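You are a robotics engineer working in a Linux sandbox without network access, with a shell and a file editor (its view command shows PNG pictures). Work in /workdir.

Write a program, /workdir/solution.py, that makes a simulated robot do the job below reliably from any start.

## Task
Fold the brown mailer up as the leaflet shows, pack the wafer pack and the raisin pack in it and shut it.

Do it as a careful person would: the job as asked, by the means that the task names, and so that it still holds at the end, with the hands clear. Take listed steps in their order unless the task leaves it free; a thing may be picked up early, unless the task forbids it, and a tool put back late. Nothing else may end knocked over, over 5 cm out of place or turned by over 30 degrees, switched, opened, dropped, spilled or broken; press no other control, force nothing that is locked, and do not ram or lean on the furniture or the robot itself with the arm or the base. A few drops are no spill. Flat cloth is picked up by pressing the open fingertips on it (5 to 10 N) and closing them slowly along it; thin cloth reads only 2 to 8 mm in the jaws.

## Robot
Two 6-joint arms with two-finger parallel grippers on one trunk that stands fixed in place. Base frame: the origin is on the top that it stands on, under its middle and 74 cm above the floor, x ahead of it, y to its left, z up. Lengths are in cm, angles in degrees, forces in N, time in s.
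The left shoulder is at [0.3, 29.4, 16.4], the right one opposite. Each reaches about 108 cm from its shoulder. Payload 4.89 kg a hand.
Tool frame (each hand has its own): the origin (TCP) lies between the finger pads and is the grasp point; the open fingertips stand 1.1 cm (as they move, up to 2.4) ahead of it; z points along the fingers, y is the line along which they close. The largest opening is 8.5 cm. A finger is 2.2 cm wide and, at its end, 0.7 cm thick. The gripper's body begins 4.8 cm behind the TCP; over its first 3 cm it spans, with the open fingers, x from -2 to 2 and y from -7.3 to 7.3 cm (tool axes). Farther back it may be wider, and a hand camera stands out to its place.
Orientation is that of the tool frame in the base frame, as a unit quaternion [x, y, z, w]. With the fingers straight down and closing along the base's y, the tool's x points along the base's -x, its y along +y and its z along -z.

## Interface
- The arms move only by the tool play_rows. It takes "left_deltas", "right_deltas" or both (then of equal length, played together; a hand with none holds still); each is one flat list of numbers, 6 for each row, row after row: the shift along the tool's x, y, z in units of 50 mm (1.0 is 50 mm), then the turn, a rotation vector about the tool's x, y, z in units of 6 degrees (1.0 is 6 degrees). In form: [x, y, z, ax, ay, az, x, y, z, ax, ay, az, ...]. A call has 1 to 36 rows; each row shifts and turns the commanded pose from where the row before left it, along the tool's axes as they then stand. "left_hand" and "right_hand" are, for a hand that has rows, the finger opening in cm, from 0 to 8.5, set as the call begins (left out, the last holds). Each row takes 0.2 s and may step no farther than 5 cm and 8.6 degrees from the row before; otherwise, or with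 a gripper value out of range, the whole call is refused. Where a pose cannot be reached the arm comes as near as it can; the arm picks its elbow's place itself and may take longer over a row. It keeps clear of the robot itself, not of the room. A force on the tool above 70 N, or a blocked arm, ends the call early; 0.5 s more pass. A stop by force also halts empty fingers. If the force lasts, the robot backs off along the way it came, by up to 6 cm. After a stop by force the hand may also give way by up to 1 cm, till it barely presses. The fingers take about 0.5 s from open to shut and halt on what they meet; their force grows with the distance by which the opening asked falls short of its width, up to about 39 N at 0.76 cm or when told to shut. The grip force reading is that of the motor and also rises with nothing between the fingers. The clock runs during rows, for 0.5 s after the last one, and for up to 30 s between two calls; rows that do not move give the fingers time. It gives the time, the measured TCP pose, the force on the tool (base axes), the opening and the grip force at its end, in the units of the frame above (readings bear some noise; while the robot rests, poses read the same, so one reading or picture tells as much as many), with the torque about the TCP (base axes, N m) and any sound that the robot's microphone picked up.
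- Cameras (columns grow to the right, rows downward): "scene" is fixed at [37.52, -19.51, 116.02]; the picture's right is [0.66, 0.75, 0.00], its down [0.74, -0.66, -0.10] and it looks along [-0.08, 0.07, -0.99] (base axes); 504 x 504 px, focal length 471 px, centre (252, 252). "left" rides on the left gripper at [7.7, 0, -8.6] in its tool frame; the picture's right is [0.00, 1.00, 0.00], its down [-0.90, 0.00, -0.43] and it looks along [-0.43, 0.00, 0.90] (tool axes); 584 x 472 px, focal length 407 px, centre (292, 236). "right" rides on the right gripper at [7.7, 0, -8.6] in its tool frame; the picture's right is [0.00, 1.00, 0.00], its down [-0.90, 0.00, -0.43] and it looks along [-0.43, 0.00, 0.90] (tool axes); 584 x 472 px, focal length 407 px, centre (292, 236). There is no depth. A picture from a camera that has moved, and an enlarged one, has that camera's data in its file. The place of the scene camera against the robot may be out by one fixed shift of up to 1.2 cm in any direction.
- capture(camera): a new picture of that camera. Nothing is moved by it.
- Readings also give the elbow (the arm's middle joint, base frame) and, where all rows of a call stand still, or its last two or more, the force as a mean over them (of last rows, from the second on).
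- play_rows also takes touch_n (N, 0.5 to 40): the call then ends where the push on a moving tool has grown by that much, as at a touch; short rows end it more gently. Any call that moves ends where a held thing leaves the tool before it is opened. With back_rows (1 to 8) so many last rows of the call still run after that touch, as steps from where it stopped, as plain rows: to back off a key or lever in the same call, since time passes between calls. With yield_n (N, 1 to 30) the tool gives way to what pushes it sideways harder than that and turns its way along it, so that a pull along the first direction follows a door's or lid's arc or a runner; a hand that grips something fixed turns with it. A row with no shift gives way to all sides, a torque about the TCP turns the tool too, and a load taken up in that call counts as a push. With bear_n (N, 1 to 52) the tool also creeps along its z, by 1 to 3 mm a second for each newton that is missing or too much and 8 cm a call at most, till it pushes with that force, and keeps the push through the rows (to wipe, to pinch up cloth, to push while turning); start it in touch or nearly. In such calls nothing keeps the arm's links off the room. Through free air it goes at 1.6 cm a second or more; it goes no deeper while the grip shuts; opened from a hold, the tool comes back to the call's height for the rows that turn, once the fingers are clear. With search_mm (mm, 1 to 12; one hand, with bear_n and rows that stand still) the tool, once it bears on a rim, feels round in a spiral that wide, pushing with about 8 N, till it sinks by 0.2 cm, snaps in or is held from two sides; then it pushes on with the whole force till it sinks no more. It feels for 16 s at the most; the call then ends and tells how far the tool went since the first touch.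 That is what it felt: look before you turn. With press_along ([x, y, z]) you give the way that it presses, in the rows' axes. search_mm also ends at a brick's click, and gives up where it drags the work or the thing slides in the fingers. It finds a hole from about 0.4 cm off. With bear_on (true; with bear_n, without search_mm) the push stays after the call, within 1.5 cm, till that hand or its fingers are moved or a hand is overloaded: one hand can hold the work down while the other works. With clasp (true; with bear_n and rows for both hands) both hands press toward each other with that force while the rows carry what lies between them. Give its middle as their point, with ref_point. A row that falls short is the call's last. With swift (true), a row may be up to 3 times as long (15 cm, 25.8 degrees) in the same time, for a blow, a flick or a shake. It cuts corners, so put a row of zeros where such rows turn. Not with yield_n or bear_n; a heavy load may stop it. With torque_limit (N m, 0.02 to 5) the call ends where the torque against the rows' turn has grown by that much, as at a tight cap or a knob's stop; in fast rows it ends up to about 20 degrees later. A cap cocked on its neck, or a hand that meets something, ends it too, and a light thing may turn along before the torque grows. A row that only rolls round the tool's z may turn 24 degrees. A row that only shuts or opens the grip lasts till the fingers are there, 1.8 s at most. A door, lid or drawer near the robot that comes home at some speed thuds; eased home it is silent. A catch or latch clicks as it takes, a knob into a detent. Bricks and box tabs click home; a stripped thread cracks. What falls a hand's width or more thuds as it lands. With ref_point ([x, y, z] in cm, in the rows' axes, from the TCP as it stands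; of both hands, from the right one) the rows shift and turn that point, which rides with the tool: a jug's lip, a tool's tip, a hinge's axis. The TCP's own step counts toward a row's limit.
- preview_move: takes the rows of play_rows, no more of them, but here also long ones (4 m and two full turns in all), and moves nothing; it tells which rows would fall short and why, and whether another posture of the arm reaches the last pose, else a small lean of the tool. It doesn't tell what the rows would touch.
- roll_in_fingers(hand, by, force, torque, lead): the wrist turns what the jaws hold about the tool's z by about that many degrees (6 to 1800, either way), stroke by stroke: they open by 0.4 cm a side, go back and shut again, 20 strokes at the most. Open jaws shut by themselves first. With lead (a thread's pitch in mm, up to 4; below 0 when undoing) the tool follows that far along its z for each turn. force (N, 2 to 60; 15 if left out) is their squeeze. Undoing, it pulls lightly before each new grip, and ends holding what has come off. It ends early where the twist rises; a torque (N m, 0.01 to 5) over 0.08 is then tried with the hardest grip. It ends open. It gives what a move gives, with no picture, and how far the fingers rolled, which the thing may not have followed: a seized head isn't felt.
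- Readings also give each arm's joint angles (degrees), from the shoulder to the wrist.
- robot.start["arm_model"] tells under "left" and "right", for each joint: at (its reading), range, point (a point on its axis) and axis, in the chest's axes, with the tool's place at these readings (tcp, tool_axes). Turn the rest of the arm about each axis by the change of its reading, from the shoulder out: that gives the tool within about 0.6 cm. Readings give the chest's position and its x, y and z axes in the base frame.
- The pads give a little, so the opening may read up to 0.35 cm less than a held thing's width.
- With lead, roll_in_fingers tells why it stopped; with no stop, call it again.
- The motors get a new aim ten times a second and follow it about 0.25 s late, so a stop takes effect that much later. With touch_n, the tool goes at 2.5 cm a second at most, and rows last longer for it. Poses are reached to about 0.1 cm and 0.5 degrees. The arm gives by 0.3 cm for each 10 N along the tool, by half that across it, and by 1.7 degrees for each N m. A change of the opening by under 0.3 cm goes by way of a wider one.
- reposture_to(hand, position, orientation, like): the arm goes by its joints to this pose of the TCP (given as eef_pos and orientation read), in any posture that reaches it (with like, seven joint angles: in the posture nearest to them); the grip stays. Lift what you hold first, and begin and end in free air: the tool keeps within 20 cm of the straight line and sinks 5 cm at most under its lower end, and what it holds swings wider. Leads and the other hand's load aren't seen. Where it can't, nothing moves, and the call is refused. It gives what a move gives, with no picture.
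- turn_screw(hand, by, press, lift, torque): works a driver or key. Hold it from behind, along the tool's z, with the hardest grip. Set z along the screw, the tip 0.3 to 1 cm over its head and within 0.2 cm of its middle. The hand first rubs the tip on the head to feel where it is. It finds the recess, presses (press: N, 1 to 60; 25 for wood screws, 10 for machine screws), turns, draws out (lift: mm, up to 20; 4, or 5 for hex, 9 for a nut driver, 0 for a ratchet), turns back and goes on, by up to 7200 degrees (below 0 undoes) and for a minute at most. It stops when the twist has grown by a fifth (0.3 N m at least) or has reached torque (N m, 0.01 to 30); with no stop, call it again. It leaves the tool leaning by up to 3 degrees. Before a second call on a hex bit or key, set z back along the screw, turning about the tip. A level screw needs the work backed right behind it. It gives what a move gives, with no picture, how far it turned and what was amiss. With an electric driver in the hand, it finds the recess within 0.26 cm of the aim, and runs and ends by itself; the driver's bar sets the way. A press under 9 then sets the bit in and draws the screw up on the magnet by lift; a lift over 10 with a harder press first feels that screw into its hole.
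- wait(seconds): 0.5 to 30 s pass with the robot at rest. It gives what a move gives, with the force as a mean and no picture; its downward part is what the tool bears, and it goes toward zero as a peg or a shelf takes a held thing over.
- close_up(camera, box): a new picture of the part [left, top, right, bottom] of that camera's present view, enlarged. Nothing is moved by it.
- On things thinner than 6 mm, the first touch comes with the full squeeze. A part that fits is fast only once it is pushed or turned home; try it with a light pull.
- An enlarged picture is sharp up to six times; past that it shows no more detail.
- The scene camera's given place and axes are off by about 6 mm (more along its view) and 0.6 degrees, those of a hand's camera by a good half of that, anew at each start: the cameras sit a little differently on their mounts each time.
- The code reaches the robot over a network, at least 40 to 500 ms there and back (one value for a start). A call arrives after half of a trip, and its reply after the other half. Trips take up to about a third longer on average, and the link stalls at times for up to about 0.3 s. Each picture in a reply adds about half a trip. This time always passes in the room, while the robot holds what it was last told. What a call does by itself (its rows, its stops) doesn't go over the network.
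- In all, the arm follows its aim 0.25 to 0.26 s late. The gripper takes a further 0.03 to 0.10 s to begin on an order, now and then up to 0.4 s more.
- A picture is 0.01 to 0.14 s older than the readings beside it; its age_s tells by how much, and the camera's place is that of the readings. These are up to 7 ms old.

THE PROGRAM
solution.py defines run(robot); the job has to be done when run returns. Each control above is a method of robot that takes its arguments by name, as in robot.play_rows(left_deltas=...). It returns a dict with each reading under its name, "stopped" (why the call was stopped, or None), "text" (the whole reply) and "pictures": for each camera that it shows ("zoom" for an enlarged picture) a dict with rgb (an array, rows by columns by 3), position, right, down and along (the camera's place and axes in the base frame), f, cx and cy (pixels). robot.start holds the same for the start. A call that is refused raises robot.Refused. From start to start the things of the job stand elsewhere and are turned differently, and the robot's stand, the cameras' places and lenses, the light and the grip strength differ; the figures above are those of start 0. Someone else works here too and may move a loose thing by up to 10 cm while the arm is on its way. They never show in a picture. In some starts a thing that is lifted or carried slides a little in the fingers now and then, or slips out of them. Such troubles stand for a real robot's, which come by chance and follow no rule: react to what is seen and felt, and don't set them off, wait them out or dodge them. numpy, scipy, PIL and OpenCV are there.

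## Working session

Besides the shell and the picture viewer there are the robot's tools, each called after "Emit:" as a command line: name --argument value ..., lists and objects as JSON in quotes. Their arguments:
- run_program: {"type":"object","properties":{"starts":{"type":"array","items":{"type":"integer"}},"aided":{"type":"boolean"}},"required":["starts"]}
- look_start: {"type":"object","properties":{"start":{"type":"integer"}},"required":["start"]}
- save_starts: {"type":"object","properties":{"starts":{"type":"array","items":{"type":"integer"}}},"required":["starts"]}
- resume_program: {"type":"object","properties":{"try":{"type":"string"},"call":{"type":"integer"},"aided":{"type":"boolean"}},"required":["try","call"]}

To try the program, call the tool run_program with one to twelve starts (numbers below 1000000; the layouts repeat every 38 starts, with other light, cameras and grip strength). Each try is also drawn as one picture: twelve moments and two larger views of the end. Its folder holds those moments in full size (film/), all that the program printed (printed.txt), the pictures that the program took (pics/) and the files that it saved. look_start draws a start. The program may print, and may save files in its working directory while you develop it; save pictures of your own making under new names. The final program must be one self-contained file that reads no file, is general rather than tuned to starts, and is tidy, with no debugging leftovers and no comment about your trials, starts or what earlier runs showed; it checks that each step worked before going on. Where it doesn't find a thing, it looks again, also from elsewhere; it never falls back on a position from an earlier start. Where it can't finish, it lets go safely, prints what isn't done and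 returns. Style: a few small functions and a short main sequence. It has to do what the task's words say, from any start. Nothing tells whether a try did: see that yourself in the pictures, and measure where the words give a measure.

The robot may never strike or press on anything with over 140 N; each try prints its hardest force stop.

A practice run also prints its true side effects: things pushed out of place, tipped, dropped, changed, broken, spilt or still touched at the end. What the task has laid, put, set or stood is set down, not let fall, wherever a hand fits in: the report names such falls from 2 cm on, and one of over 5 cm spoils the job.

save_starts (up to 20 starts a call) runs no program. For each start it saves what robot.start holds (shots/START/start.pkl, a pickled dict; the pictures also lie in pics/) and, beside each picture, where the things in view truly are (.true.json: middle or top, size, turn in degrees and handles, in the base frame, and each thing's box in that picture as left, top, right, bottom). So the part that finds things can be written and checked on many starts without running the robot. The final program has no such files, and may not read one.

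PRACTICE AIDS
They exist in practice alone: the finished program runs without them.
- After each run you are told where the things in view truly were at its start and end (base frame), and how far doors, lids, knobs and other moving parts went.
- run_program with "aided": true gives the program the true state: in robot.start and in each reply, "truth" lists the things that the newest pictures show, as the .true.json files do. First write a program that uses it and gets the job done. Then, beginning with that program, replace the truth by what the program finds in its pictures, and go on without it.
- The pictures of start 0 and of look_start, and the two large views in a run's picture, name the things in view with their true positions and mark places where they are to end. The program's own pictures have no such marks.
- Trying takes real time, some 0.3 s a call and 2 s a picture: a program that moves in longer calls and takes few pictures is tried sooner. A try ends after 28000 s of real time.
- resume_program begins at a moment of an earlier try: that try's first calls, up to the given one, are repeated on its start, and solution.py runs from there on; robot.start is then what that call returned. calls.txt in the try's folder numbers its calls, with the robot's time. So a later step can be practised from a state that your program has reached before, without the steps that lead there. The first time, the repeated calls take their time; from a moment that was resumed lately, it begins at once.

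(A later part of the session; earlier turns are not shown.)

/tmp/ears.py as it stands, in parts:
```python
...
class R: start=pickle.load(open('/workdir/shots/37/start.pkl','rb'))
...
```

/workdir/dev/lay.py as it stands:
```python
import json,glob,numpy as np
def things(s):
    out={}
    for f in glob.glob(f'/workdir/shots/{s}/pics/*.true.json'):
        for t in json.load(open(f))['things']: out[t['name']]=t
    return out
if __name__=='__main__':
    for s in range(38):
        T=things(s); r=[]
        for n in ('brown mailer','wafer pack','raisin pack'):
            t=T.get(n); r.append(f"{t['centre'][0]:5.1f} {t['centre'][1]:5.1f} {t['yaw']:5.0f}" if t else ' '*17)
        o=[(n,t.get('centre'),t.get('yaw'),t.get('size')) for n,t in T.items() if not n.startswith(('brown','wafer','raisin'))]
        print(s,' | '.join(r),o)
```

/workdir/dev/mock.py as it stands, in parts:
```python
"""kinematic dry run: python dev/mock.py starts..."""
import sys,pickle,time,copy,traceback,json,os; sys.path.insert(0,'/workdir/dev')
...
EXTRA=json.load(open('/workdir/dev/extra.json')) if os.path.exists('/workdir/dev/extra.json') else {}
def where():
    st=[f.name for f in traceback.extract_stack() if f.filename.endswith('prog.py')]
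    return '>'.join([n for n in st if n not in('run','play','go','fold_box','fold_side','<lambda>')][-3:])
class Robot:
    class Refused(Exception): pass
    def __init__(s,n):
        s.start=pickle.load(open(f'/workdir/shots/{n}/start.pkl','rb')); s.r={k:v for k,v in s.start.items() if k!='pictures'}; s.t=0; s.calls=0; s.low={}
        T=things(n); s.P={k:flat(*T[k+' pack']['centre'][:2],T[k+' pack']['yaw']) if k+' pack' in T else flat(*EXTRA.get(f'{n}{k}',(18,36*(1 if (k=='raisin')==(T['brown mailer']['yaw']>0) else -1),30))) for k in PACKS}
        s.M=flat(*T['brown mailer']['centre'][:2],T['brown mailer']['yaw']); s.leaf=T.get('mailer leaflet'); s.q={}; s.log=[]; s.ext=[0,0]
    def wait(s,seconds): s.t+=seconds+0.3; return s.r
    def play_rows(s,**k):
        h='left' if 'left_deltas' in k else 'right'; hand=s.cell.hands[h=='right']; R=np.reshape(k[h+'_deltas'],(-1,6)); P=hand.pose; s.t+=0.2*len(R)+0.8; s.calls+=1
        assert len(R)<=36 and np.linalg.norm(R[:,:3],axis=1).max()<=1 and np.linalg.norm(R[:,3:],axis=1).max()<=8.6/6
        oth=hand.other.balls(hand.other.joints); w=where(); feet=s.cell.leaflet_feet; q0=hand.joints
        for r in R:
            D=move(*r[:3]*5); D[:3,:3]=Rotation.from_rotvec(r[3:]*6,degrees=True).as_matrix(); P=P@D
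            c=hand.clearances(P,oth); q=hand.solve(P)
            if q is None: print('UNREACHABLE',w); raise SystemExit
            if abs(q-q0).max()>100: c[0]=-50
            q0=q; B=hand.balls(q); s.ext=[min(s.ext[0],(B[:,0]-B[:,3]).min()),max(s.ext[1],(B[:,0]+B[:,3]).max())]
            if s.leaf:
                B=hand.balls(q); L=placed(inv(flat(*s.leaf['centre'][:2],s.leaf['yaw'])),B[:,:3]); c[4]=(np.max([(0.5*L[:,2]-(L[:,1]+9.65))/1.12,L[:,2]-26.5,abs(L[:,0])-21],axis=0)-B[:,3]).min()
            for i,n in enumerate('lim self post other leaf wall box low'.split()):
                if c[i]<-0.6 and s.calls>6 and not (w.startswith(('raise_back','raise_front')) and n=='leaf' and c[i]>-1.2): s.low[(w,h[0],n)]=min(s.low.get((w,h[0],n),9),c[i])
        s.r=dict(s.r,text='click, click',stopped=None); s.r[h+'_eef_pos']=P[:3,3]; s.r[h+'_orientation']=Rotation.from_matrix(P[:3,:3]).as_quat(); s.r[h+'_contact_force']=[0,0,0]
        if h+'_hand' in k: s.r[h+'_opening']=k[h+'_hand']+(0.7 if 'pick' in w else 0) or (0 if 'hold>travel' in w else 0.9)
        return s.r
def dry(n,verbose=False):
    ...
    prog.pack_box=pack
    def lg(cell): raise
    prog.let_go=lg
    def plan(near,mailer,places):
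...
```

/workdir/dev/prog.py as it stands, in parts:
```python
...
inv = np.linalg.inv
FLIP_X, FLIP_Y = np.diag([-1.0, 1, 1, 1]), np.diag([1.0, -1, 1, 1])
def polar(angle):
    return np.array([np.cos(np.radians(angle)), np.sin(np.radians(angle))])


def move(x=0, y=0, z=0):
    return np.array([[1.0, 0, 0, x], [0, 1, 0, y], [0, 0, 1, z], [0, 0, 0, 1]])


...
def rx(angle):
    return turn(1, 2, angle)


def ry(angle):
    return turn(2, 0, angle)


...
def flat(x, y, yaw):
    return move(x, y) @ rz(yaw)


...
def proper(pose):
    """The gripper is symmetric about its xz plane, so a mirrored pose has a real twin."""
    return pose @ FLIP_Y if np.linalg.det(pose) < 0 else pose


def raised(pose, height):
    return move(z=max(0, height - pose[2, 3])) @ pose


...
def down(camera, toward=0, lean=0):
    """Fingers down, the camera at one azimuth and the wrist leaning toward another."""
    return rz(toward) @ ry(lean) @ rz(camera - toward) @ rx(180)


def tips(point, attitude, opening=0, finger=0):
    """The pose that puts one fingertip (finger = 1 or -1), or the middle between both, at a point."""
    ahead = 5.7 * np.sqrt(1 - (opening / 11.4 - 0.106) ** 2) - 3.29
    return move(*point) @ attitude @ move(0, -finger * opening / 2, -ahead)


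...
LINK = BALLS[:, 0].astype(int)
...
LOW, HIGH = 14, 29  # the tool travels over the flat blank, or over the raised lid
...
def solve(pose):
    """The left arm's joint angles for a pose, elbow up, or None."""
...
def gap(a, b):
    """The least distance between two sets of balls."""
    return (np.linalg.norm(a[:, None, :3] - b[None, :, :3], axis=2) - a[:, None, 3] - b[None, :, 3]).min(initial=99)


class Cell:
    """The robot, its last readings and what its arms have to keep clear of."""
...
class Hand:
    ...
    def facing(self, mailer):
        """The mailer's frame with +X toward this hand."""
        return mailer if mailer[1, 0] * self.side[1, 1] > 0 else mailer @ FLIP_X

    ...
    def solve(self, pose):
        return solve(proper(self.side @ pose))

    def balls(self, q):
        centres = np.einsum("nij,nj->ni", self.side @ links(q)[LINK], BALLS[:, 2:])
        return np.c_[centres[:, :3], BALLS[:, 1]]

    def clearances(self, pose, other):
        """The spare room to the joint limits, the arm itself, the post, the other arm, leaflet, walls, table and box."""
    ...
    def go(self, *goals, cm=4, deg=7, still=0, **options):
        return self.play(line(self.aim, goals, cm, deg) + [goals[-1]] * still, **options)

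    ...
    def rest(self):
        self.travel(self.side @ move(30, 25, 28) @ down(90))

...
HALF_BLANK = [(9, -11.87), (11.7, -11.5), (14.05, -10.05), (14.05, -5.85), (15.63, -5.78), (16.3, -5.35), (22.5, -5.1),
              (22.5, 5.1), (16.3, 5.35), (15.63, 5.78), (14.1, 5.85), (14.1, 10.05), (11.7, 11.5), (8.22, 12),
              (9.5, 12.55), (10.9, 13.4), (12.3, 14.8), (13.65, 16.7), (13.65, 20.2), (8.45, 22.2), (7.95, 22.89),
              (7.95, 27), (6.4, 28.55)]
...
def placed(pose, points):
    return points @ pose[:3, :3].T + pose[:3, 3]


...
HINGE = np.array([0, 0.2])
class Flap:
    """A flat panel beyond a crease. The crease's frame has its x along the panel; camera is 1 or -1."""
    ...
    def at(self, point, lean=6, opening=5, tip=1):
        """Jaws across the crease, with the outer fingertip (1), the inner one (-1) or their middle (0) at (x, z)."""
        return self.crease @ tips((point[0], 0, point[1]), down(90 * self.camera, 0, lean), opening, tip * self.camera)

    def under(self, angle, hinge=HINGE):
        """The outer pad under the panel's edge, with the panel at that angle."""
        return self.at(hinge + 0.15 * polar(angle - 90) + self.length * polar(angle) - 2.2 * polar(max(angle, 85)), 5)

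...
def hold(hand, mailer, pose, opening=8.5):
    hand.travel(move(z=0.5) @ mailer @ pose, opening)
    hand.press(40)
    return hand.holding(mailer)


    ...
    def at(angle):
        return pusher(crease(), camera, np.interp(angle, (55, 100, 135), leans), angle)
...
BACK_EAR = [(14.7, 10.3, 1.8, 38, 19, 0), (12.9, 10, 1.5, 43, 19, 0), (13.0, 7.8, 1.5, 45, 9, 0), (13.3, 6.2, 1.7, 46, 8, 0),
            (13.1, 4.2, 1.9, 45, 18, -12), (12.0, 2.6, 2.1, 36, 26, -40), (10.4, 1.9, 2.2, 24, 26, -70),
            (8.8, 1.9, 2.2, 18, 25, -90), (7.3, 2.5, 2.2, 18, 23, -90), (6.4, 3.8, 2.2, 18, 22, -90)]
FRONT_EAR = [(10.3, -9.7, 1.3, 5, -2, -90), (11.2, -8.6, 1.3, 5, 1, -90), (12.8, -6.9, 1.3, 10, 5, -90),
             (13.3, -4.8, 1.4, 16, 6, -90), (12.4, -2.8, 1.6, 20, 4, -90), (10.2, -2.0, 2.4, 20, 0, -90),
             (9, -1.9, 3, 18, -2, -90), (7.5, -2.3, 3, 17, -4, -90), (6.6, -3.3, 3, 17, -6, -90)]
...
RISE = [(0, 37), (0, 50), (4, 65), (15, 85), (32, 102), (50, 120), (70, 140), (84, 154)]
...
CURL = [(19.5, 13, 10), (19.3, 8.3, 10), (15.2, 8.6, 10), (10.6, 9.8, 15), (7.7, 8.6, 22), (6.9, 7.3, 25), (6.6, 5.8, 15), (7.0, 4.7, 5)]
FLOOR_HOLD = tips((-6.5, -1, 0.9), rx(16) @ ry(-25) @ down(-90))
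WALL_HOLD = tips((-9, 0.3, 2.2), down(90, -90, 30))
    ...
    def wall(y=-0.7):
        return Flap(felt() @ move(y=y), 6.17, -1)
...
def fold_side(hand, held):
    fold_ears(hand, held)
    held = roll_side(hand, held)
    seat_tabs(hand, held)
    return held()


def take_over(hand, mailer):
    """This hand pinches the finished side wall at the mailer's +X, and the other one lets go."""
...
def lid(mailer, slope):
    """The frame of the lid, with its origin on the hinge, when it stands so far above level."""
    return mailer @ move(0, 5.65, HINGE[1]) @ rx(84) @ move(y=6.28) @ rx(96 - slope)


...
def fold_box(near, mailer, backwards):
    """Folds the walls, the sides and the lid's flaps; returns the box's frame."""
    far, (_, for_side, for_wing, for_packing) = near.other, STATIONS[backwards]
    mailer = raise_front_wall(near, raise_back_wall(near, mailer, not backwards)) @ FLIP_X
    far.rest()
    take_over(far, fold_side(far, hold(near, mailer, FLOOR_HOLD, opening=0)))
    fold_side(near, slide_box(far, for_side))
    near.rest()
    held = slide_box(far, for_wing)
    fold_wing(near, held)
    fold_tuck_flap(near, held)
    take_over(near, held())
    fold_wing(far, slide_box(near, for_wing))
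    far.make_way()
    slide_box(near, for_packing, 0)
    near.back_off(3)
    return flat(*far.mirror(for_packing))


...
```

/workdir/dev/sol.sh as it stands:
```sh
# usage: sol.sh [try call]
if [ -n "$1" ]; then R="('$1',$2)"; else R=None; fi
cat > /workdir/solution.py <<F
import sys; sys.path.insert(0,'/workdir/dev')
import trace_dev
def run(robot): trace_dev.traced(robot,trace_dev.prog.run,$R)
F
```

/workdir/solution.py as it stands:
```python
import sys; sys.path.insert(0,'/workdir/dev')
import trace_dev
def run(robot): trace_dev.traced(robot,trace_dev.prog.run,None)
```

```bash
cd /workdir && python - <<'E'
import re
s=open('dev/mock.py').read()
s=s.replace("class Robot:","""def lidpts(wings,slope=112):
    pts=[(x,y,0) for x in np.linspace(-8.3,8.3,9) for y in np.linspace(0,11,6)]
    pts+=[(x,y,0) for x in np.linspace(-8,8,9) for y in np.linspace(11,16.6,4)] if len(wings)==2 else []
    pts+=[(sg*x,y-11.93,0) for sg in wings for x,y in HALF_BLANK[13:20]+[(13.65,18.4),(11,21.2)]]
    return placed(lid(np.eye(4),slope),np.array(pts))
class Robot:""")
s=s.replace("""            for i,n in enumerate('lim self post other leaf wall box low'.split()):
""","""            c=np.r_[c,9]
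            if getattr(s,'lid',None) is not None:
                if 'slide_box' in w and 'press' not in w: s.F=P@inv(proper(s.F0@WALL_HOLD))@s.F0
                pts=placed(s.F,lidpts(s.lid)); c[-1]=gap(hand.balls(q)[LINK<5],np.c_[pts,np.zeros(len(pts))])-LIDM-0.6; s.lidmin[(w.split('>')[0],h[0])]=min(s.lidmin.get((w.split('>')[0],h[0]),99),c[-1]+LIDM+0.6)
            for i,n in enumerate('lim self post other leaf wall table box low lid'.split()):
                if n=='low': continue
""")
s=s.replace("def where():","LIDM=float(os.environ.get('LIDM',1.5))\ndef where():",1)
s=s.replace("s.ext=[0,0]","s.ext=[0,0]; s.lidmin={}")
s=s.replace("""    def lg(cell): raise
""","""    def after(name,fn):
        def g(*a,**k):
            r=saved[name](*a,**k); fn(r,*a); return r
        setattr(prog,name,g)
    def setlid(r,hand,*a): R.F=hand.facing(r); R.lid=[1,-1]
    after('raise_back_wall',setlid)
    def slide_box(hand,place,newtons=25):
        R.F0=R.F=hand.other.facing(R.F); return saved['slide_box'](hand,place,newtons)
    prog.slide_box=slide_box
    def wing(r,hand,held): R.F=held(); R.lid=[-1] if len(R.lid)==2 else []
    after('fold_wing',wing)
    def tk(hand,mailer):
        if len(R.lid)==1: R.F=R.F@FLIP_X; R.lid=[1]
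        saved['take_over'](hand,mailer)
    prog.take_over=tk
    def sw(*a): R.lid=None; saved['swing_lid'](*a)
    prog.swing_lid=sw
    def lg(cell): raise
""")
open('dev/mock.py','w').write(s)
E
cat dev/allmock.sh; nproc; (python dev/mock.py 33 & python dev/mock.py 5; wait); cat /tmp/ears.py
```

```text
cd /workdir; n=$#; h=$(( (n+1)/2 ))
(timeout 560 python dev/mock.py ${@:1:$h} > /tmp/m1.txt 2>&1 & timeout 560 python dev/mock.py ${@:$h+1} > /tmp/m2.txt 2>&1; wait); cat /tmp/m1.txt /tmp/m2.txt | sed 's/raise_back_wall>overbend:l:other=-2.0//'
2
5 ok x-27..69 719s 277 calls cpu 10 DRAGl(-1,5)@3/54 wP:r15 rP:l30 wB:r15 rB:l8 | raise_back_wall>overbend:l:other=-2.0
33 ok x-29..52 765s 283 calls cpu 15 DRAGl(-5,15)@0/90 rP:r15 DRAGl(-1,6)@3/72 wB:l30 rB:r8 | drag_blank>make_way>travel:r:other=-1.7 raise_back_wall>overbend:r:other=-2.0 hold>travel:r:lid=-7.1 hold>press:r:lid=-7.1 take_over>rest>travel:r:lid=-7.1 slide_box:l:lid=-2.0 slide_box>press:l:lid=-1.3
import sys,pickle; sys.path.insert(0,'/workdir/dev')
from prog import *
import prog
np.set_printoptions(precision=1,suppress=True,linewidth=160)
class R: start=pickle.load(open('/workdir/shots/37/start.pkl','rb'))
cell=Cell(R); cell.leaflet_feet=[34.5]; cell.walls=np.array([[-99,-95],[60.5,95]]); L,Rr=cell.hands
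def ear(k): x,y,z,out,front,camera=k; return tips((x, y, z), rx(front) @ ry(out) @ down(camera))
def show(keys,place,hold):
    M=flat(*place); o=Rr.balls(Rr.solve(M@hold))
    print(place,'holder',Rr.clearances(M@hold,np.empty((0,4)))[:6])
    for k in keys: print('  ',k,L.clearances(M@ear(k),o)[:6])
if __name__=='__main__':
  print('lim self post other leaf wall')
  for place,hold in ((21,-19,93),FLOOR_HOLD),((22,-16,89),WALL_HOLD):
    show(BACK_EAR+FRONT_EAR,place,hold)
```

```bash
cd /workdir && cat > /tmp/scan1.py <<'E'
import sys,pickle; sys.path.insert(0,'/workdir/dev')
from prog import *
from mock import lidpts
np.set_printoptions(precision=1,suppress=True,linewidth=160)
class R: start=pickle.load(open('/workdir/shots/37/start.pkl','rb'))
cell=Cell(R); cell.leaflet_feet=[34.5]; cell.walls=np.array([[-99,-95],[60.5,95]]); L,Rr=cell.hands
def ear(k): x,y,z,out,front,camera=k; return tips((x, y, z), rx(front) @ ry(out) @ down(camera))
fl=Flap(move(16.31,-0.2),6.17,-1); wall=Flap(move(y=-0.7),6.17,-1)
KEYS=[ear(k) for k in BACK_EAR+FRONT_EAR]+[fl.at((6.7,0)),fl.under(25)]+[wall.under(i,HINGE+(9.33,0)+6.98*polar(o)) for o,i in RISE[::2]+RISE[-1:]]+[wall.at((x,z),l,4.3,-1) for x,z,l in CURL[1::2]]+[tips((9,3,3.2),down(-90,-90,36)),FLIP_X@WALL_HOLD]
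LP=lidpts([1,-1])
def ev(place,hold):
    # holder = right; worker = left
    M=flat(*place); q=Rr.solve(M@hold)
    if q is None: return np.full(8,-99.)
    o=Rr.balls(q); P=np.c_[placed(M,LP),np.zeros(len(LP))]
    c=np.min([L.clearances(M@k,o)[:6] for k in KEYS],axis=0); h=Rr.clearances(M@hold,np.empty((0,4)))[:6]
    return np.r_[np.minimum(c,h),gap(o[LINK<5],P),q[0]]
if __name__=='__main__':
  print('lim self post other leaf wall lid pan')
  for y in (17.5,15,13,11,9):
    for yaw in (80,92,104):
      p=(21.3,-y,yaw); print(p,ev(p,FLOOR_HOLD),ev(p,WALL_HOLD))
E
python /tmp/scan1.py
```

```text
lim self post other leaf wall lid pan
(21.3, -17.5, 80) [ -0.3  -2.9   4.    1.6  -0.6  16.   -2.9 -24.6] [ 8.7  0.3  4.   0.5 -0.6 16.  -2.  -0. ]
(21.3, -17.5, 92) [  4.5   0.7  -0.5   1.8   1.2  18.1  -5.  -16.4] [ 6.3  2.5 -0.5  0.5  1.2 18.1  0.2  5. ]
(21.3, -17.5, 104) [ 7.8  3.5 -4.4  1.8  1.7 20.5 -2.1 -9.3] [ 7.8  3.5 -4.4  0.5  3.8 19.4  2.6 10. ]
(21.3, -15, 80) [ -0.5  -2.8   4.8   1.8  -0.6  16.5  -3.6 -16.2] [ 5.1  1.3  4.8  0.5 -0.6 16.5 -0.4  5.2]
(21.3, -15, 92) [ 2.1 -0.4  0.1  1.8  1.2 18.6 -2.5 -9.8] [ 2.1 -0.4  0.1  0.5  1.2 18.6  2.   9.7]
(21.3, -15, 104) [ 3.5  0.7 -4.3  1.8  1.7 21.1 -0.2 -3.8] [ 3.5  0.7 -4.3  0.5  3.8 19.4  4.1 14.2]
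(21.3, -13, 80) [-6.7 -2.5  5.7  1.8 -0.6 16.9 -3.  -9.7] [ 2.3 -0.5  5.7  0.5 -0.6 16.9  0.8  9.2]
(21.3, -13, 92) [-1.5 -2.9  1.   1.8  1.2 19.  -0.8 -4.6] [-1.5 -2.9  1.   0.5  1.2 19.   3.8 13.2]
(21.3, -13, 104) [-0.1 -1.8 -3.5  1.8  1.7 21.5  1.4  0.5] [-0.1 -1.8 -3.5  0.5  3.8 19.4  5.4 17.3]
(21.3, -11, 80) [-0.2 -2.2  6.4  1.8 -0.6 17.3 -1.1 -3.5] [-0.2 -2.2  6.4  0.5 -0.6 17.3  2.5 13. ]
(21.3, -11, 92) [-5.3 -5.4  2.2  1.8  1.2 19.5  1.   0.4] [-5.1 -5.4  2.2  0.5  1.2 19.5  5.2 16.5]
(21.3, -11, 104) [-3.8 -4.4 -2.4  1.8  1.7 22.   3.2  4.7] [-3.8 -4.4 -2.4  0.5  3.8 19.4  7.  20.3]
(21.3, -9, 80) [-2.4 -3.6  7.1  1.8 -0.6 17.7  1.3  2.3] [-2.4 -3.6  7.1  0.5 -0.6 17.7  4.4 16.6]
(21.3, -9, 92) [-8.9 -7.9  3.5  1.8  1.2 20.   2.7  5.1] [-8.9 -7.9  3.5  0.5  1.2 20.   6.6 19.7]
(21.3, -9, 104) [-7.9 -7.1 -1.   1.8  1.7 22.6  5.2  8.6] [-7.9 -7.1 -1.   0.5  3.8 19.4  8.7 23.1]
```

```bash
cd /workdir && cat > /tmp/scan2.py <<'E'
from scan1 import *
out=[]
for p in ((21.3,-17.5,92),(22,-17.5,94),(22,-16,93)):
  res=[]
  for x,o,f,c in itertools.product((-6.5,-7.5),(0,5,10,15),(16,24,30,36),(90,-90)):
    h=tips((x,0.5,0.9),rx(f)@ry(-o)@down(c)); e=ev(p,h); res.append((min(e[3],e[6]-1,e[0],e[1]+1),x,o,f,c,e))
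  print(p)
  for r in sorted(res,key=lambda r:-r[0])[:8]: print('  ',r[1:])
E
cd /tmp && python /tmp/scan2.py
```

```text
(21.3, -17.5, 92)
   (-7.5, 0, 36, 90, array([ 6.3,  2.5, -0.5, -0.8,  1.2, 18.1,  0.4,  7.5]))
   (-7.5, 0, 24, 90, array([ 6.3,  2.5, -0.5, -0.9,  1.2, 18.1,  1.1,  8.4]))
   (-7.5, 0, 30, 90, array([ 6.3,  2.5, -0.5, -0.9,  1.2, 18.1,  0.9,  7.9]))
   (-6.5, 5, 36, 90, array([ 6.3,  2.5, -0.5, -1. ,  1.2, 18.1, -0. ,  5.1]))
   (-7.5, 5, 16, 90, array([ 6.3, -0.3, -0.5, -0.6,  1.2, 18.1, -0.1,  3.8]))
   (-7.5, 0, 24, -90, array([-1.2,  2.5, -0.5, -0.9,  1.2, 18.1,  1.1,  8.4]))
   (-6.5, 5, 24, 90, array([ 6.3,  2.1, -0.5, -1.2,  1.2, 18.1,  0.4,  5.7]))
   (-6.5, 5, 30, 90, array([ 6.3,  2.5, -0.5, -1.2,  1.2, 18.1,  0.3,  5.4]))
(22, -17.5, 94)
   (-7.5, 5, 24, 90, array([ 6.6,  2.6, -0.5, -0.2,  1. , 17.9,  0.9,  4.2]))
   (-7.5, 5, 30, 90, array([ 6.6,  2.7, -0.5, -0.2,  1. , 17.9,  0.9,  4.2]))
   (-7.5, 5, 16, 90, array([ 6.6,  0.8, -0.5, -0.6,  1. , 17.9,  0.9,  4.3]))
   (-7.5, 5, 36, 90, array([ 6.6,  2.7, -0.5, -0.1,  1. , 17.6,  0.4,  4.2]))
   (-6.5, 10, 30, 90, array([ 6.6,  2.7, -0.5, -0.4,  1. , 17.9,  0.3,  1.7]))
   (-7.5, 0, 36, 90, array([ 6.6,  2.7, -0.5, -0.8,  1. , 17.7,  1.2,  8.2]))
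   (-6.5, 10, 24, 90, array([ 6.6,  1.9, -0.5, -0.4,  1. , 17.9,  0.2,  1.5]))
   (-7.5, 0, 24, 90, array([ 6.6,  2.7, -0.5, -0.9,  1. , 17.9,  2.1,  8.9]))
(22, -16, 93)
   (-7.5, 5, 36, 90, array([ 4.1,  1. ,  0.1, -0.1,  0.8, 17.8,  1.5,  6.3]))
   (-7.5, 5, 24, 90, array([ 4.1,  1. ,  0.1, -0.2,  0.8, 18. ,  1.7,  6.9]))
   (-7.5, 5, 30, 90, array([ 4.1,  1. ,  0.1, -0.2,  0.8, 18. ,  1.6,  6.6]))
   (-6.5, 10, 36, 90, array([ 4.1,  1. ,  0.1, -0.3,  0.8, 17.9,  0.9,  4.1]))
   (-6.5, 10, 24, 90, array([ 4.1,  1. ,  0.1, -0.4,  0.8, 18. ,  1. ,  4.3]))
   (-6.5, 10, 30, 90, array([ 4.1,  1. ,  0.1, -0.4,  0.8, 18. ,  1. ,  4.2]))
   (-6.5, 10, 16, 90, array([ 4.1,  0.8,  0.1, -0.4,  0.8, 18. ,  1. ,  4.4]))
   (-7.5, 10, 36, 90, array([ 4.1,  1. ,  0.1,  0.7,  0.8, 17.8,  0.5,  2.3]))
```

```bash
cd /workdir && ls runs | tail -12; grep -n "fold_ears\|roll_side\|scoop\|seat_tabs\|take_over\|hold>" runs/076*/log.txt | sed -n 8,100p | cut -c1-170
```

```text
069_start5
070_start5
071_start5
072_start5
073_start5
074_start5
075_start5
076_start12
076_start5
077_start12
078_start12
079_start71
runs/076_start12/log.txt:85:70 drag_blank>scoop   l:26.7,10.1,2.4 F2,-0,-1 o5.04 | !! touch 5
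runs/076_start12/log.txt:86:71 drag_blank>scoop   l:26.5,10.2,2.4 F10,1,-1 o5.14 | 
runs/076_start12/log.txt:87:72 drag_blank>scoop   l:26.3,10.2,2.4 F14,5,-1 o5.17 | M(16.8,4.2,0.2,90) 
runs/076_start12/log.txt:88:73 drag_blank>scoop   l:25.9,10.2,2.6 F4,2,7 o5.08 | 
runs/076_start12/log.txt:91:76 scoop>land   l:27.1,10.1,3.0 F-1,0,-0 o5.01 | 
runs/076_start12/log.txt:92:77 scoop>land   l:27.2,10.1,2.4 F0,-0,1 o5.01 | !! touch 7
runs/076_start12/log.txt:94:78 drag_blank>scoop   l:27.2,10.1,2.4 F0,0,0 o5.01 | 
runs/076_start12/log.txt:95:79 drag_blank>scoop   l:26.3,10.1,2.5 F0,1,2 o5.03 | !! touch 9
runs/076_start12/log.txt:96:80 drag_blank>scoop   l:26.0,10.1,2.6 F4,0,6 o5.1 | 
runs/076_start12/log.txt:99:83 scoop>land   l:27.1,10.2,3.1 F-0,-0,0 o5.02 | 
runs/076_start12/log.txt:100:84 scoop>land   l:27.2,10.2,2.4 F0,0,-0 o5.02 | !! touch 9
runs/076_start12/log.txt:102:85 drag_blank>scoop   l:27.2,10.2,2.4 F-0,1,1 o5.02 | 
runs/076_start12/log.txt:103:86 drag_blank>scoop   l:26.3,10.2,2.5 F-0,2,3 o5.05 | !! touch 10
runs/076_start12/log.txt:104:87 drag_blank>scoop   l:26.0,10.2,2.6 F2,1,5 o5.05 | 
runs/076_start5/log.txt:61:49 hold>travel   r:24.3,-5.3,14.1 F-1,1,-0 o8.52 | 
runs/076_start5/log.txt:62:50 hold>travel   r:24.1,-5.5,2.1 F-0,0,0 o8.52 | 
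runs/076_start5/log.txt:63:51 hold>press   r:24.1,-5.6,1.7 F-0,-0,4 o8.56 | 
runs/076_start5/log.txt:64:52 hold>press   r:24.1,-5.6,1.6 F-4,-4,38 o8.56 | 
runs/076_start5/log.txt:69:56 scoop>land   l:39.4,5.9,2.9 F-1,0,-0 o5.04 | 
runs/076_start5/log.txt:70:57 scoop>land   l:39.4,5.9,2.4 F0,0,-0 o5.04 | !! touch 6
runs/076_start5/log.txt:72:58 drag_blank>scoop   l:39.4,5.9,2.4 F1,-1,0 o5.04 | 
runs/076_start5/log.txt:73:59 drag_blank>scoop   l:39.4,5.9,2.4 F1,0,0 o5.04 | !! touch 4
runs/076_start5/log.txt:74:60 drag_blank>scoop   l:39.2,5.9,2.3 F10,1,1 o5.15 | 
runs/076_start5/log.txt:75:61 drag_blank>scoop   l:39.1,5.9,2.3 F13,1,2 o5.29 | 
runs/076_start5/log.txt:76:62 drag_blank>scoop   l:38.6,5.9,2.4 F11,3,0 o5.2 | 
runs/076_start5/log.txt:77:63 drag_blank>scoop   l:38.5,6.0,2.4 F14,5,0 o5.26 | M(29.6,-0.6,0.2,95) 
runs/076_start5/log.txt:78:64 drag_blank>scoop   l:34.8,5.6,7.8 F-0,-1,-0 o5.04 | fw=22 
runs/076_start5/log.txt:79:65 drag_blank>scoop   l:39.4,5.8,4.9 F-0,1,0 o5.04 | 
runs/076_start5/log.txt:82:68 scoop>land   l:39.3,5.9,3.1 F0,0,0 o5.04 | 
runs/076_start5/log.txt:83:69 scoop>land   l:39.3,6.0,2.5 F-1,-0,1 o5.04 | fw=15 !! touch 8
runs/076_start5/log.txt:84:70 scoop>land   l:39.3,6.0,3.1 F0,0,-0 o5.04 | 
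runs/076_start5/log.txt:85:71 scoop>land   l:39.7,6.0,3.0 F-1,-0,-0 o5.04 | 
runs/076_start5/log.txt:86:72 scoop>land   l:39.8,6.0,2.6 F-1,0,1 o5.04 | fw=13 !! touch 6
runs/076_start5/log.txt:87:73 scoop>land   l:39.7,6.1,3.0 F-0,0,-0 o5.04 | fw=16 
runs/076_start5/log.txt:88:74 scoop>land   l:40.1,6.0,2.9 F-0,-0,0 o5.04 | 
runs/076_start5/log.txt:89:75 scoop>land   l:40.1,6.1,2.6 F1,1,2 o5.04 | fw=12 !! touch 7
runs/076_start5/log.txt:90:76 scoop>land   l:40.1,6.1,3.0 F-0,0,0 o5.04 | fw=16 
runs/076_start5/log.txt:91:77 scoop>land   l:40.5,6.1,3.0 F-0,-0,0 o5.04 | 
runs/076_start5/log.txt:92:78 scoop>land   l:40.6,6.2,2.6 F-1,1,2 o5.04 | fw=10 !! touch 7
runs/076_start5/log.txt:93:79 scoop>land   l:40.5,6.0,3.0 F0,-0,-1 o5.04 | fw=16 
runs/076_start5/log.txt:94:80 scoop>land   l:40.9,6.1,3.0 F-1,-1,-0 o5.04 | 
runs/076_start5/log.txt:95:81 scoop>land   l:41.0,6.1,2.5 F-0,-0,2 o5.04 | fw=7 !! touch 9
runs/076_start5/log.txt:97:82 drag_blank>scoop   l:40.9,6.1,2.5 F1,-0,2 o5.04 | 
runs/076_start5/log.txt:98:83 drag_blank>scoop   l:39.0,6.0,2.4 F-0,-1,2 o5.04 | fw=12 
runs/076_start5/log.txt:99:84 drag_blank>scoop   l:38.5,6.0,2.4 F0,2,3 o5.04 | fw=16 
runs/076_start5/log.txt:100:85 drag_blank>scoop   l:38.2,6.0,2.4 F8,-0,2 o5.17 | 
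runs/076_start5/log.txt:101:86 drag_blank>scoop   l:38.0,6.0,2.6 F15,2,6 o5.28 | fw=18 
runs/076_start5/log.txt:102:87 drag_blank>scoop   l:34.4,5.7,7.8 F3,0,-0 o5.09 | fw=72 
runs/076_start5/log.txt:103:88 drag_blank>scoop   l:37.6,5.9,2.8 F-0,0,-1 o5.04 | fw=33 
runs/076_start5/log.txt:124:105 hold>travel   r:29.7,12.1,14.3 F0,0,-0 o8.52 | 
runs/076_start5/log.txt:125:106 hold>travel   r:29.8,12.1,14.0 F0,-0,-0 o8.52 | 
runs/076_start5/log.txt:126:107 hold>travel   r:29.8,12.1,2.3 F-0,0,-0 o8.52 | 
runs/076_start5/log.txt:127:108 hold>press   r:29.8,12.1,1.8 F-2,-1,6 o8.52 | 
runs/076_start5/log.txt:128:109 hold>press   r:29.8,12.2,1.7 F-9,-6,40 o8.57 | M(26.9,16.0,0.2,85) 
runs/076_start5/log.txt:131:112 scoop>land   l:0.1,15.5,2.9 F1,0,0 o4.97 | 
runs/076_start5/log.txt:132:113 scoop>land   l:0.0,15.6,2.4 F0,-0,1 o4.97 | !! touch 8
runs/076_start5/log.txt:134:114 raise_back_wall>scoop   l:0.0,15.6,2.4 F1,1,3 o4.97 | 
runs/076_start5/log.txt:135:115 raise_back_wall>scoop   l:0.1,15.5,2.4 F-1,0,1 o4.97 | !! touch 3
runs/076_start5/log.txt:136:116 raise_back_wall>scoop   l:0.5,15.5,2.4 F-3,0,2 o5.04 | 
runs/076_start5/log.txt:137:117 raise_back_wall>scoop   l:0.8,15.5,2.3 F-11,2,4 o5.21 | M(27.1,16.1,0.2,85) 
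runs/076_start5/log.txt:138:118 raise_back_wall>scoop   l:1.0,15.6,2.3 F-16,3,2 o5.25 | M(27.3,16.1,0.2,84) 
runs/076_start5/log.txt:139:119 raise_back_wall>scoop   l:4.0,15.3,7.3 F-7,3,7 o5.14 | tf=61 
runs/076_start5/log.txt:140:120 raise_back_wall>scoop   l:1.3,15.4,2.5 F-0,0,0 o5.01 | tf=27 
runs/076_start5/log.txt:158:138 hold>travel   r:25.7,-0.8,27.5 F-1,0,-1 o8.5 | Leaf(-18.0,2.1,13.3,96) 
runs/076_start5/log.txt:159:139 hold>travel   r:26.0,-0.7,2.2 F1,-0,-1 o8.5 | rbe=-26 
runs/076_start5/log.txt:160:140 hold>press   r:25.8,-0.7,1.7 F1,1,4 o8.55 | 
runs/076_start5/log.txt:161:141 hold>press   r:25.9,-0.7,1.6 F-3,-1,40 o8.58 | 
runs/076_start5/log.txt:174:154 hold>travel   l:30.2,22.3,29.6 F-0,-0,-0 o0.0 | 
runs/076_start5/log.txt:175:155 hold>travel   l:29.2,23.0,29.1 F0,-1,0 o0.0 | 
runs/076_start5/log.txt:176:156 hold>travel   l:29.6,23.6,3.7 F-1,0,0 o0.0 | 
runs/076_start5/log.txt:177:157 hold>press   l:29.6,23.5,2.9 F-0,0,-0 o0.0 | 
runs/076_start5/log.txt:178:158 hold>press   l:29.6,23.6,2.6 F-11,0,41 o0.0 | 
runs/076_start5/log.txt:179:159 fold_ears>travel   r:15.3,1.1,29.1 F-0,-1,0 o0.01 | 
runs/076_start5/log.txt:180:160 fold_ears>travel   r:15.1,0.9,3.8 F-0,0,1 o0.01 | 
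runs/076_start5/log.txt:181:161 fold_side>fold_ears   r:22.1,1.7,3.5 F-1,-1,-0 o0.01 | lbe=36 
runs/076_start5/log.txt:182:162 fold_side>fold_ears   r:23.6,9.2,4.3 F1,0,-0 o0.01 | lbe=159 bw=81 
runs/076_start5/log.txt:183:163 fold_side>fold_ears wait   | 
runs/076_start5/log.txt:184:164 fold_side>fold_ears   r:25.3,4.7,10.2 F-1,-1,0 o0.01 | lbe=89 
runs/076_start5/log.txt:185:165 fold_ears>travel   r:37.8,4.0,10.9 F0,0,-0 o0.01 | 
runs/076_start5/log.txt:186:166 fold_ears>travel   r:37.8,4.2,3.7 F-0,0,0 o0.01 | 
runs/076_start5/log.txt:187:167 fold_side>fold_ears   r:29.2,2.6,3.9 F0,-1,-0 o0.01 | lfe=52 
runs/076_start5/log.txt:188:168 fold_side>fold_ears   r:29.7,8.6,5.4 F-0,-1,0 o0.01 | lfe=152 fw=81 
runs/076_start5/log.txt:189:169 fold_side>fold_ears wait   | 
runs/076_start5/log.txt:190:170 fold_side>fold_ears   r:28.4,5.2,10.7 F0,1,-1 o0.01 | lfe=84 
runs/076_start5/log.txt:193:173 scoop>land   r:25.8,-4.4,2.9 F1,0,-1 o5.0 | 
runs/076_start5/log.txt:194:174 scoop>land   r:25.8,-4.5,2.4 F0,-0,1 o5.0 | !! touch 8
runs/076_start5/log.txt:196:175 roll_side>scoop   r:25.8,-4.5,2.4 F-0,0,1 o5.0 | 
runs/076_start5/log.txt:197:176 roll_side>scoop   r:25.9,-3.9,2.4 F-0,-2,3 o5.03 | M(27.5,16.1,0.2,84) !! touch 8
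runs/076_start5/log.txt:198:177 roll_side>scoop   r:25.9,-3.8,2.3 F-2,-14,2 o5.18 | 
runs/076_start5/log.txt:199:178 roll_side>scoop   r:26.2,-0.3,8.0 F-3,-6,8 o5.11 | liw=57 lwt=8 
runs/076_start5/log.txt:200:179 roll_side>scoop   r:26.0,-3.3,2.7 F-1,0,1 o5.02 | liw=24 lwt=-0 
runs/076_start5/log.txt:201:180 fold_side>roll_side   r:27.5,11.8,11.4 F1,0,2 o5.02 | liw=54 lwt=11 low=84 lfe=88 
runs/076_start5/log.txt:202:181 fold_side>roll_side wait   | 
```

```bash
cd /workdir && python - <<'E'
s=open('dev/prog.py').read()
s=s.replace("FLOOR_HOLD = tips((-6.5, -1, 0.9), rx(16) @ ry(-25) @ down(-90))","FLOOR_HOLD = tips((-7.5, 0.5, 0.9), rx(24) @ ry(-7) @ down(90))")
s=s.replace("""    far.rest()
    take_over(far, fold_side(far, hold(near, mailer, FLOOR_HOLD, opening=0)))
""","""    held = hold(near, mailer, FLOOR_HOLD, opening=0)
    far.go(raised(far.aim, LOW))
    take_over(far, fold_side(far, held))
""")
open('dev/prog.py','w').write(s)
E
(python dev/mock.py 33 & python dev/mock.py 5; wait); bash dev/sol.sh 079_start71 140
```

```text
5 ok x-27..69 703s 274 calls cpu 9 DRAGl(-1,5)@3/54 wP:r15 rP:l30 wB:r15 rB:l8 | raise_back_wall>overbend:l:other=-2.0
33 ok x-29..52 749s 280 calls cpu 15 DRAGl(-5,15)@0/90 rP:r15 DRAGl(-1,6)@3/72 wB:l30 rB:r8 | drag_blank>make_way>travel:r:other=-1.7 raise_back_wall>overbend:r:other=-2.0 hold>travel:r:lid=-2.8 hold>press:r:lid=-2.8 take_over>rest>travel:r:lid=-2.8 slide_box:l:lid=-2.0 slide_box>press:l:lid=-1.3
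```

Emit:
resume_program --try "runs/079_start71" --call 140 --aided true

```text
start 71: the program ran to its end; ended at 396 s after 45 calls; force stops 1, the hardest at 70 N; side effects: mailer flap is still touched; picture: runs/080_start71/film.png
truly, at the start (base frame, cm): brown mailer middle [0.9, 17.6, 0.2], turned -107.0 degrees; wafer pack middle [29.2, 49.3, 0.9], turned 37.0 degrees; brown mailer inside top [1.3, 17.5, 0.3], turned -107.0 degrees; raisin pack middle [7.9, -20.4, 0.9], turned 50.0 degrees; mailer leaflet middle [46.0, 3.1, 13.3], turned -89.0 degrees; brown mailer tuck flap middle [25.5, 10.2, 0.2], turned to -0.0 degrees (shut 90.0, open 0.0)
truly, at the end (base frame, cm): brown mailer middle [24.3, -19.0, 0.2], turned 106.0 degrees; wafer pack middle [29.2, 49.3, 0.9], turned 37.0 degrees; brown mailer inside top [24.0, -19.1, 0.3], turned 106.0 degrees; raisin pack middle [28.2, -45.3, 0.9], turned 59.0 degrees; brown mailer left lid wing middle [20.8, -31.0, 11.8], turned to 1.4 degrees (shut 90.0, open 0.0); brown mailer tuck flap middle [15.6, -21.5, 19.7], turned to 0.8 degrees (shut 90.0, open 0.0); brown mailer lid middle [17.7, -20.9, 11.7], turned to -18.1 degrees (shut 90.0, open 0.0); brown mailer left front ear middle [34.6, -27.5, 2.9], turned to -33.9 degrees (shut 90.0, open 0.0); brown mailer left back ear middle [20.8, -31.5, 3.2], turned to -35.0 degrees (shut 90.0, open 0.0); brown mailer left inner wall middle [29.8, -37.6, 0.2], turned to -0.0 degrees (shut 90.0, open 0.0); brown mailer left wall top middle [28.9, -34.3, 0.2], turned to -0.1 degrees (shut 90.0, open 0.0); brown mailer left outer wall middle [27.9, -30.9, 0.2], turned to 0.1 degrees (shut 90.0, open 0.0); brown mailer front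 wall middle [30.2, -17.2, 3.2], turned to 81.9 degrees (shut 90.0, open 0.0); brown mailer back wall middle [19.0, -20.5, 3.3], turned to 92.4 degrees (shut 90.0, open 0.0); brown mailer right lid wing middle [14.7, -10.8, 11.8], turned to -1.3 degrees (shut 90.0, open 0.0); brown mailer right inner wall middle [21.2, -8.4, 7.3], turned to 72.0 degrees (shut 90.0, open 0.0)
truly, parts that move: brown mailer tuck flap turns from 90 (shut) to 0 (open) degrees: -0 at the start, -21.1 to 90.4 on the way, 0.8 at the end; brown mailer left lid wing turns from 90 (shut) to 0 (open) degrees: 0 at the start, 0 to 1.9 on the way, 1.4 at the end; brown mailer lid turns from 90 (shut) to 0 (open) degrees: -0 at the start, -47.4 to 8 on the way, -18.1 at the end; brown mailer left back ear turns from 90 (shut) to 0 (open) degrees: 0 at the start, -68.2 to 0.1 on the way, -35 at the end; brown mailer back wall turns from 90 (shut) to 0 (open) degrees: -0 at the start, -0.1 to 158 on the way, 92.4 at the end; brown mailer left wall top turns from 90 (shut) to 0 (open) degrees: 0 at the start, -0.1 to 0.1 on the way, -0.1 at the end; brown mailer left outer wall turns from 90 (shut) to 0 (open) degrees: -0 at the start, -0 to 0.6 on the way, 0.1 at the end; brown mailer left inner wall turns from 90 (shut) to 0 (open) degrees: 0 at the start, 0 to 0 on the way, -0 at the end
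[127-140] 295s raise_front_wall lbe=-35 fw=93 rfe=-34 lfe=-34
[141-144] 313s hold bw=98
[145-145] 314s 
[146-157] 343s fold_side>fold_ears M(21.3,-17.9,0.2,90) rbe=132 bw=93 lid=-14 llw=2 rfe=79 fw=81
   ! 177 ['fold_side', 'roll_side'] stopped in row 1 (right hand): the force on the tool passed its limit at 70 N (the readings are from after the stop); the commanded pose is now the measured one
FAILED at call 177 Failure('the left arm was stopped: stopped in row 1 (right hand): the force on the tool passed its limit at 70 N (the readings are from after the stop); the commanded pose is now the measured one') @ fold_box:1163>fold_side:1002>roll_side:974>go:305>play:300>check:22
[158-177] 380s fold_side>roll_side riw=125 rwt=55 row=89 rfe=89 rbe=90 bw=92 M(21.5,-17.7,0.2,92)
Not done: folding the mailer, packing it, shutting it (the left arm was stopped: stopped in row 1 (right hand): the force on the tool passed its limit at 70 N (the readings are from after the stop); the commanded pose is now the measured one)
[178-185] 396s let_go rwt=25 riw=73 rfe=80 row=50 lid=-17 M(24.3,-19.0,0.2,106) R(28.2,-45.3,0.9,59)
```

```bash
cd /workdir && sed -n '/^141 /,$p' runs/080_start71/log.txt | cut -c1-200
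```

```text
141 hold>travel   r:21.9,-25.6,29.0 F0,0,0 o0.0 | bw=98 
142 hold>travel   r:21.8,-25.6,3.6 F0,0,0 o0.0 | 
143 hold>press   r:21.7,-25.5,2.9 F-2,-0,7 o0.0 | 
144 hold>press   r:21.7,-25.5,2.9 F-7,-2,42 o0.0 | 
145    l:20.0,-0.8,12.7 F-0,-0,1 o8.53 | 
146 fold_ears>travel   l:10.5,-2.1,27.7 F-1,0,-1 o0.01 | 
147 fold_ears>travel   l:10.3,-2.3,3.4 F-0,-1,-0 o0.01 | 
148 fold_side>fold_ears   l:16.6,-3.4,3.4 F-0,-0,-0 o0.01 | M(21.6,-18.0,0.2,88) rbe=12 
149 fold_side>fold_ears   l:18.1,-11.1,4.3 F6,4,1 o0.01 | M(21.3,-17.9,0.2,89) rbe=172 bw=91 lid=-10 
150 fold_side>fold_ears wait   | M(21.3,-17.9,0.2,90) 
151 fold_side>fold_ears   l:19.6,-6.6,10.1 F0,-0,-0 o0.01 | rbe=132 bw=93 llw=2 
152 fold_ears>travel   l:30.3,-6.9,10.9 F0,1,0 o0.01 | lid=-14 
153 fold_ears>travel   l:30.2,-7.1,3.7 F-1,0,0 o0.01 | rfe=-30 
154 fold_side>fold_ears   l:23.5,-4.6,3.8 F0,2,0 o0.01 | rfe=58 
155 fold_side>fold_ears   l:23.8,-10.6,5.3 F-2,1,0 o0.01 | rfe=143 fw=81 
156 fold_side>fold_ears wait   | 
157 fold_side>fold_ears   l:22.6,-6.9,10.6 F-0,0,-1 o0.01 | rfe=79 
158 land>travel   l:20.4,2.6,14.2 F-0,1,0 o5.03 | 
159 land>travel   l:20.5,2.9,3.4 F0,0,0 o5.03 | 
160 scoop>land   l:20.4,2.9,2.9 F0,0,-0 o5.03 | 
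161 scoop>land   l:20.4,2.9,2.4 F1,-1,1 o5.03 | !! touch 7
    = land 6.67,0.01 
162 scoop>bear_on_edge   l:20.4,2.9,2.4 F-1,0,3 o5.08 | 
163 scoop>bear_on_edge   l:20.3,2.4,2.3 F-1,10,4 o5.19 | 
164 scoop>bear_on_edge   l:20.3,2.3,2.3 F-1,18,5 o5.3 | 
    = bear_on_edge 5.51,6.37 
165 roll_side>scoop   l:20.4,-1.1,7.9 F-6,7,11 o5.21 | riw=60 rwt=4 
166 roll_side>scoop   l:20.3,3.4,4.8 F0,-1,-0 o5.1 | riw=26 rwt=0 
167 roll_side>scoop   l:20.4,1.9,2.7 F-0,0,0 o5.1 | 
168 fold_side>roll_side   l:21.1,-13.3,11.5 F0,0,1 o5.1 | riw=61 rwt=12 row=78 rfe=87 
169 fold_side>roll_side wait   | 
170 fold_side>roll_side   l:21.0,1.0,16.3 F-1,0,0 o5.1 | riw=32 rwt=1 
171 fold_side>roll_side   l:20.8,4.3,10.2 F0,0,0 o4.36 | row=38 
172 fold_side>roll_side   l:21.2,-4.4,11.4 F0,1,-1 o4.36 | riw=38 rwt=4 row=72 rfe=85 
173 fold_side>roll_side   l:21.4,-8.2,6.8 F0,-5,3 o4.44 | rwt=11 riw=130 row=89 rfe=89 rbe=97 
174 fold_side>roll_side   l:21.4,-8.7,6.8 F-1,-3,8 o3.28 | rwt=16 riw=133 rbe=95 bw=92 
175 fold_side>roll_side   l:21.4,-8.7,6.6 F1,-8,5 o2.32 | rwt=34 riw=129 rbe=92 
176 fold_side>roll_side   l:21.4,-8.7,6.4 F1,-9,4 o1.51 | rwt=48 riw=125 rbe=90 
177 fold_side>roll_side   l:21.4,-8.7,6.3 F-1,0,0 o0.92 | M(21.5,-17.7,0.2,92) rwt=55 !! stopped in row 1 (right hand): the force on the tool passed its limit at 70 N (the readings are from after the 
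178 back_off>grip   l:21.4,-8.8,6.4 F0,-1,0 o2.98 | rwt=40 riw=114 
179 let_go>back_off   l:21.4,-8.7,11.4 F1,-0,1 o2.95 | riw=73 rwt=25 rfe=80 row=50 
180 make_way>travel   l:33.7,36.2,35.7 F0,1,1 o2.95 | lid=-17 
181 make_way>travel   l:34.0,36.1,36.0 F-0,1,0 o2.95 | 
182 back_off>grip   r:22.1,-25.5,3.0 F0,1,3 o2.0 | M(21.6,-18.4,0.2,92) 
183 let_go>back_off   r:24.1,-26.0,7.5 F-0,-1,0 o2.0 | M(21.9,-18.5,0.2,93) 
184 make_way>travel   r:33.9,-36.1,36.0 F1,-1,0 o2.0 | M(24.3,-19.0,0.2,106) R(28.2,-45.3,0.9,59) 
185 make_way>travel   r:34.0,-36.0,36.0 F0,1,-1 o2.0 | 
```

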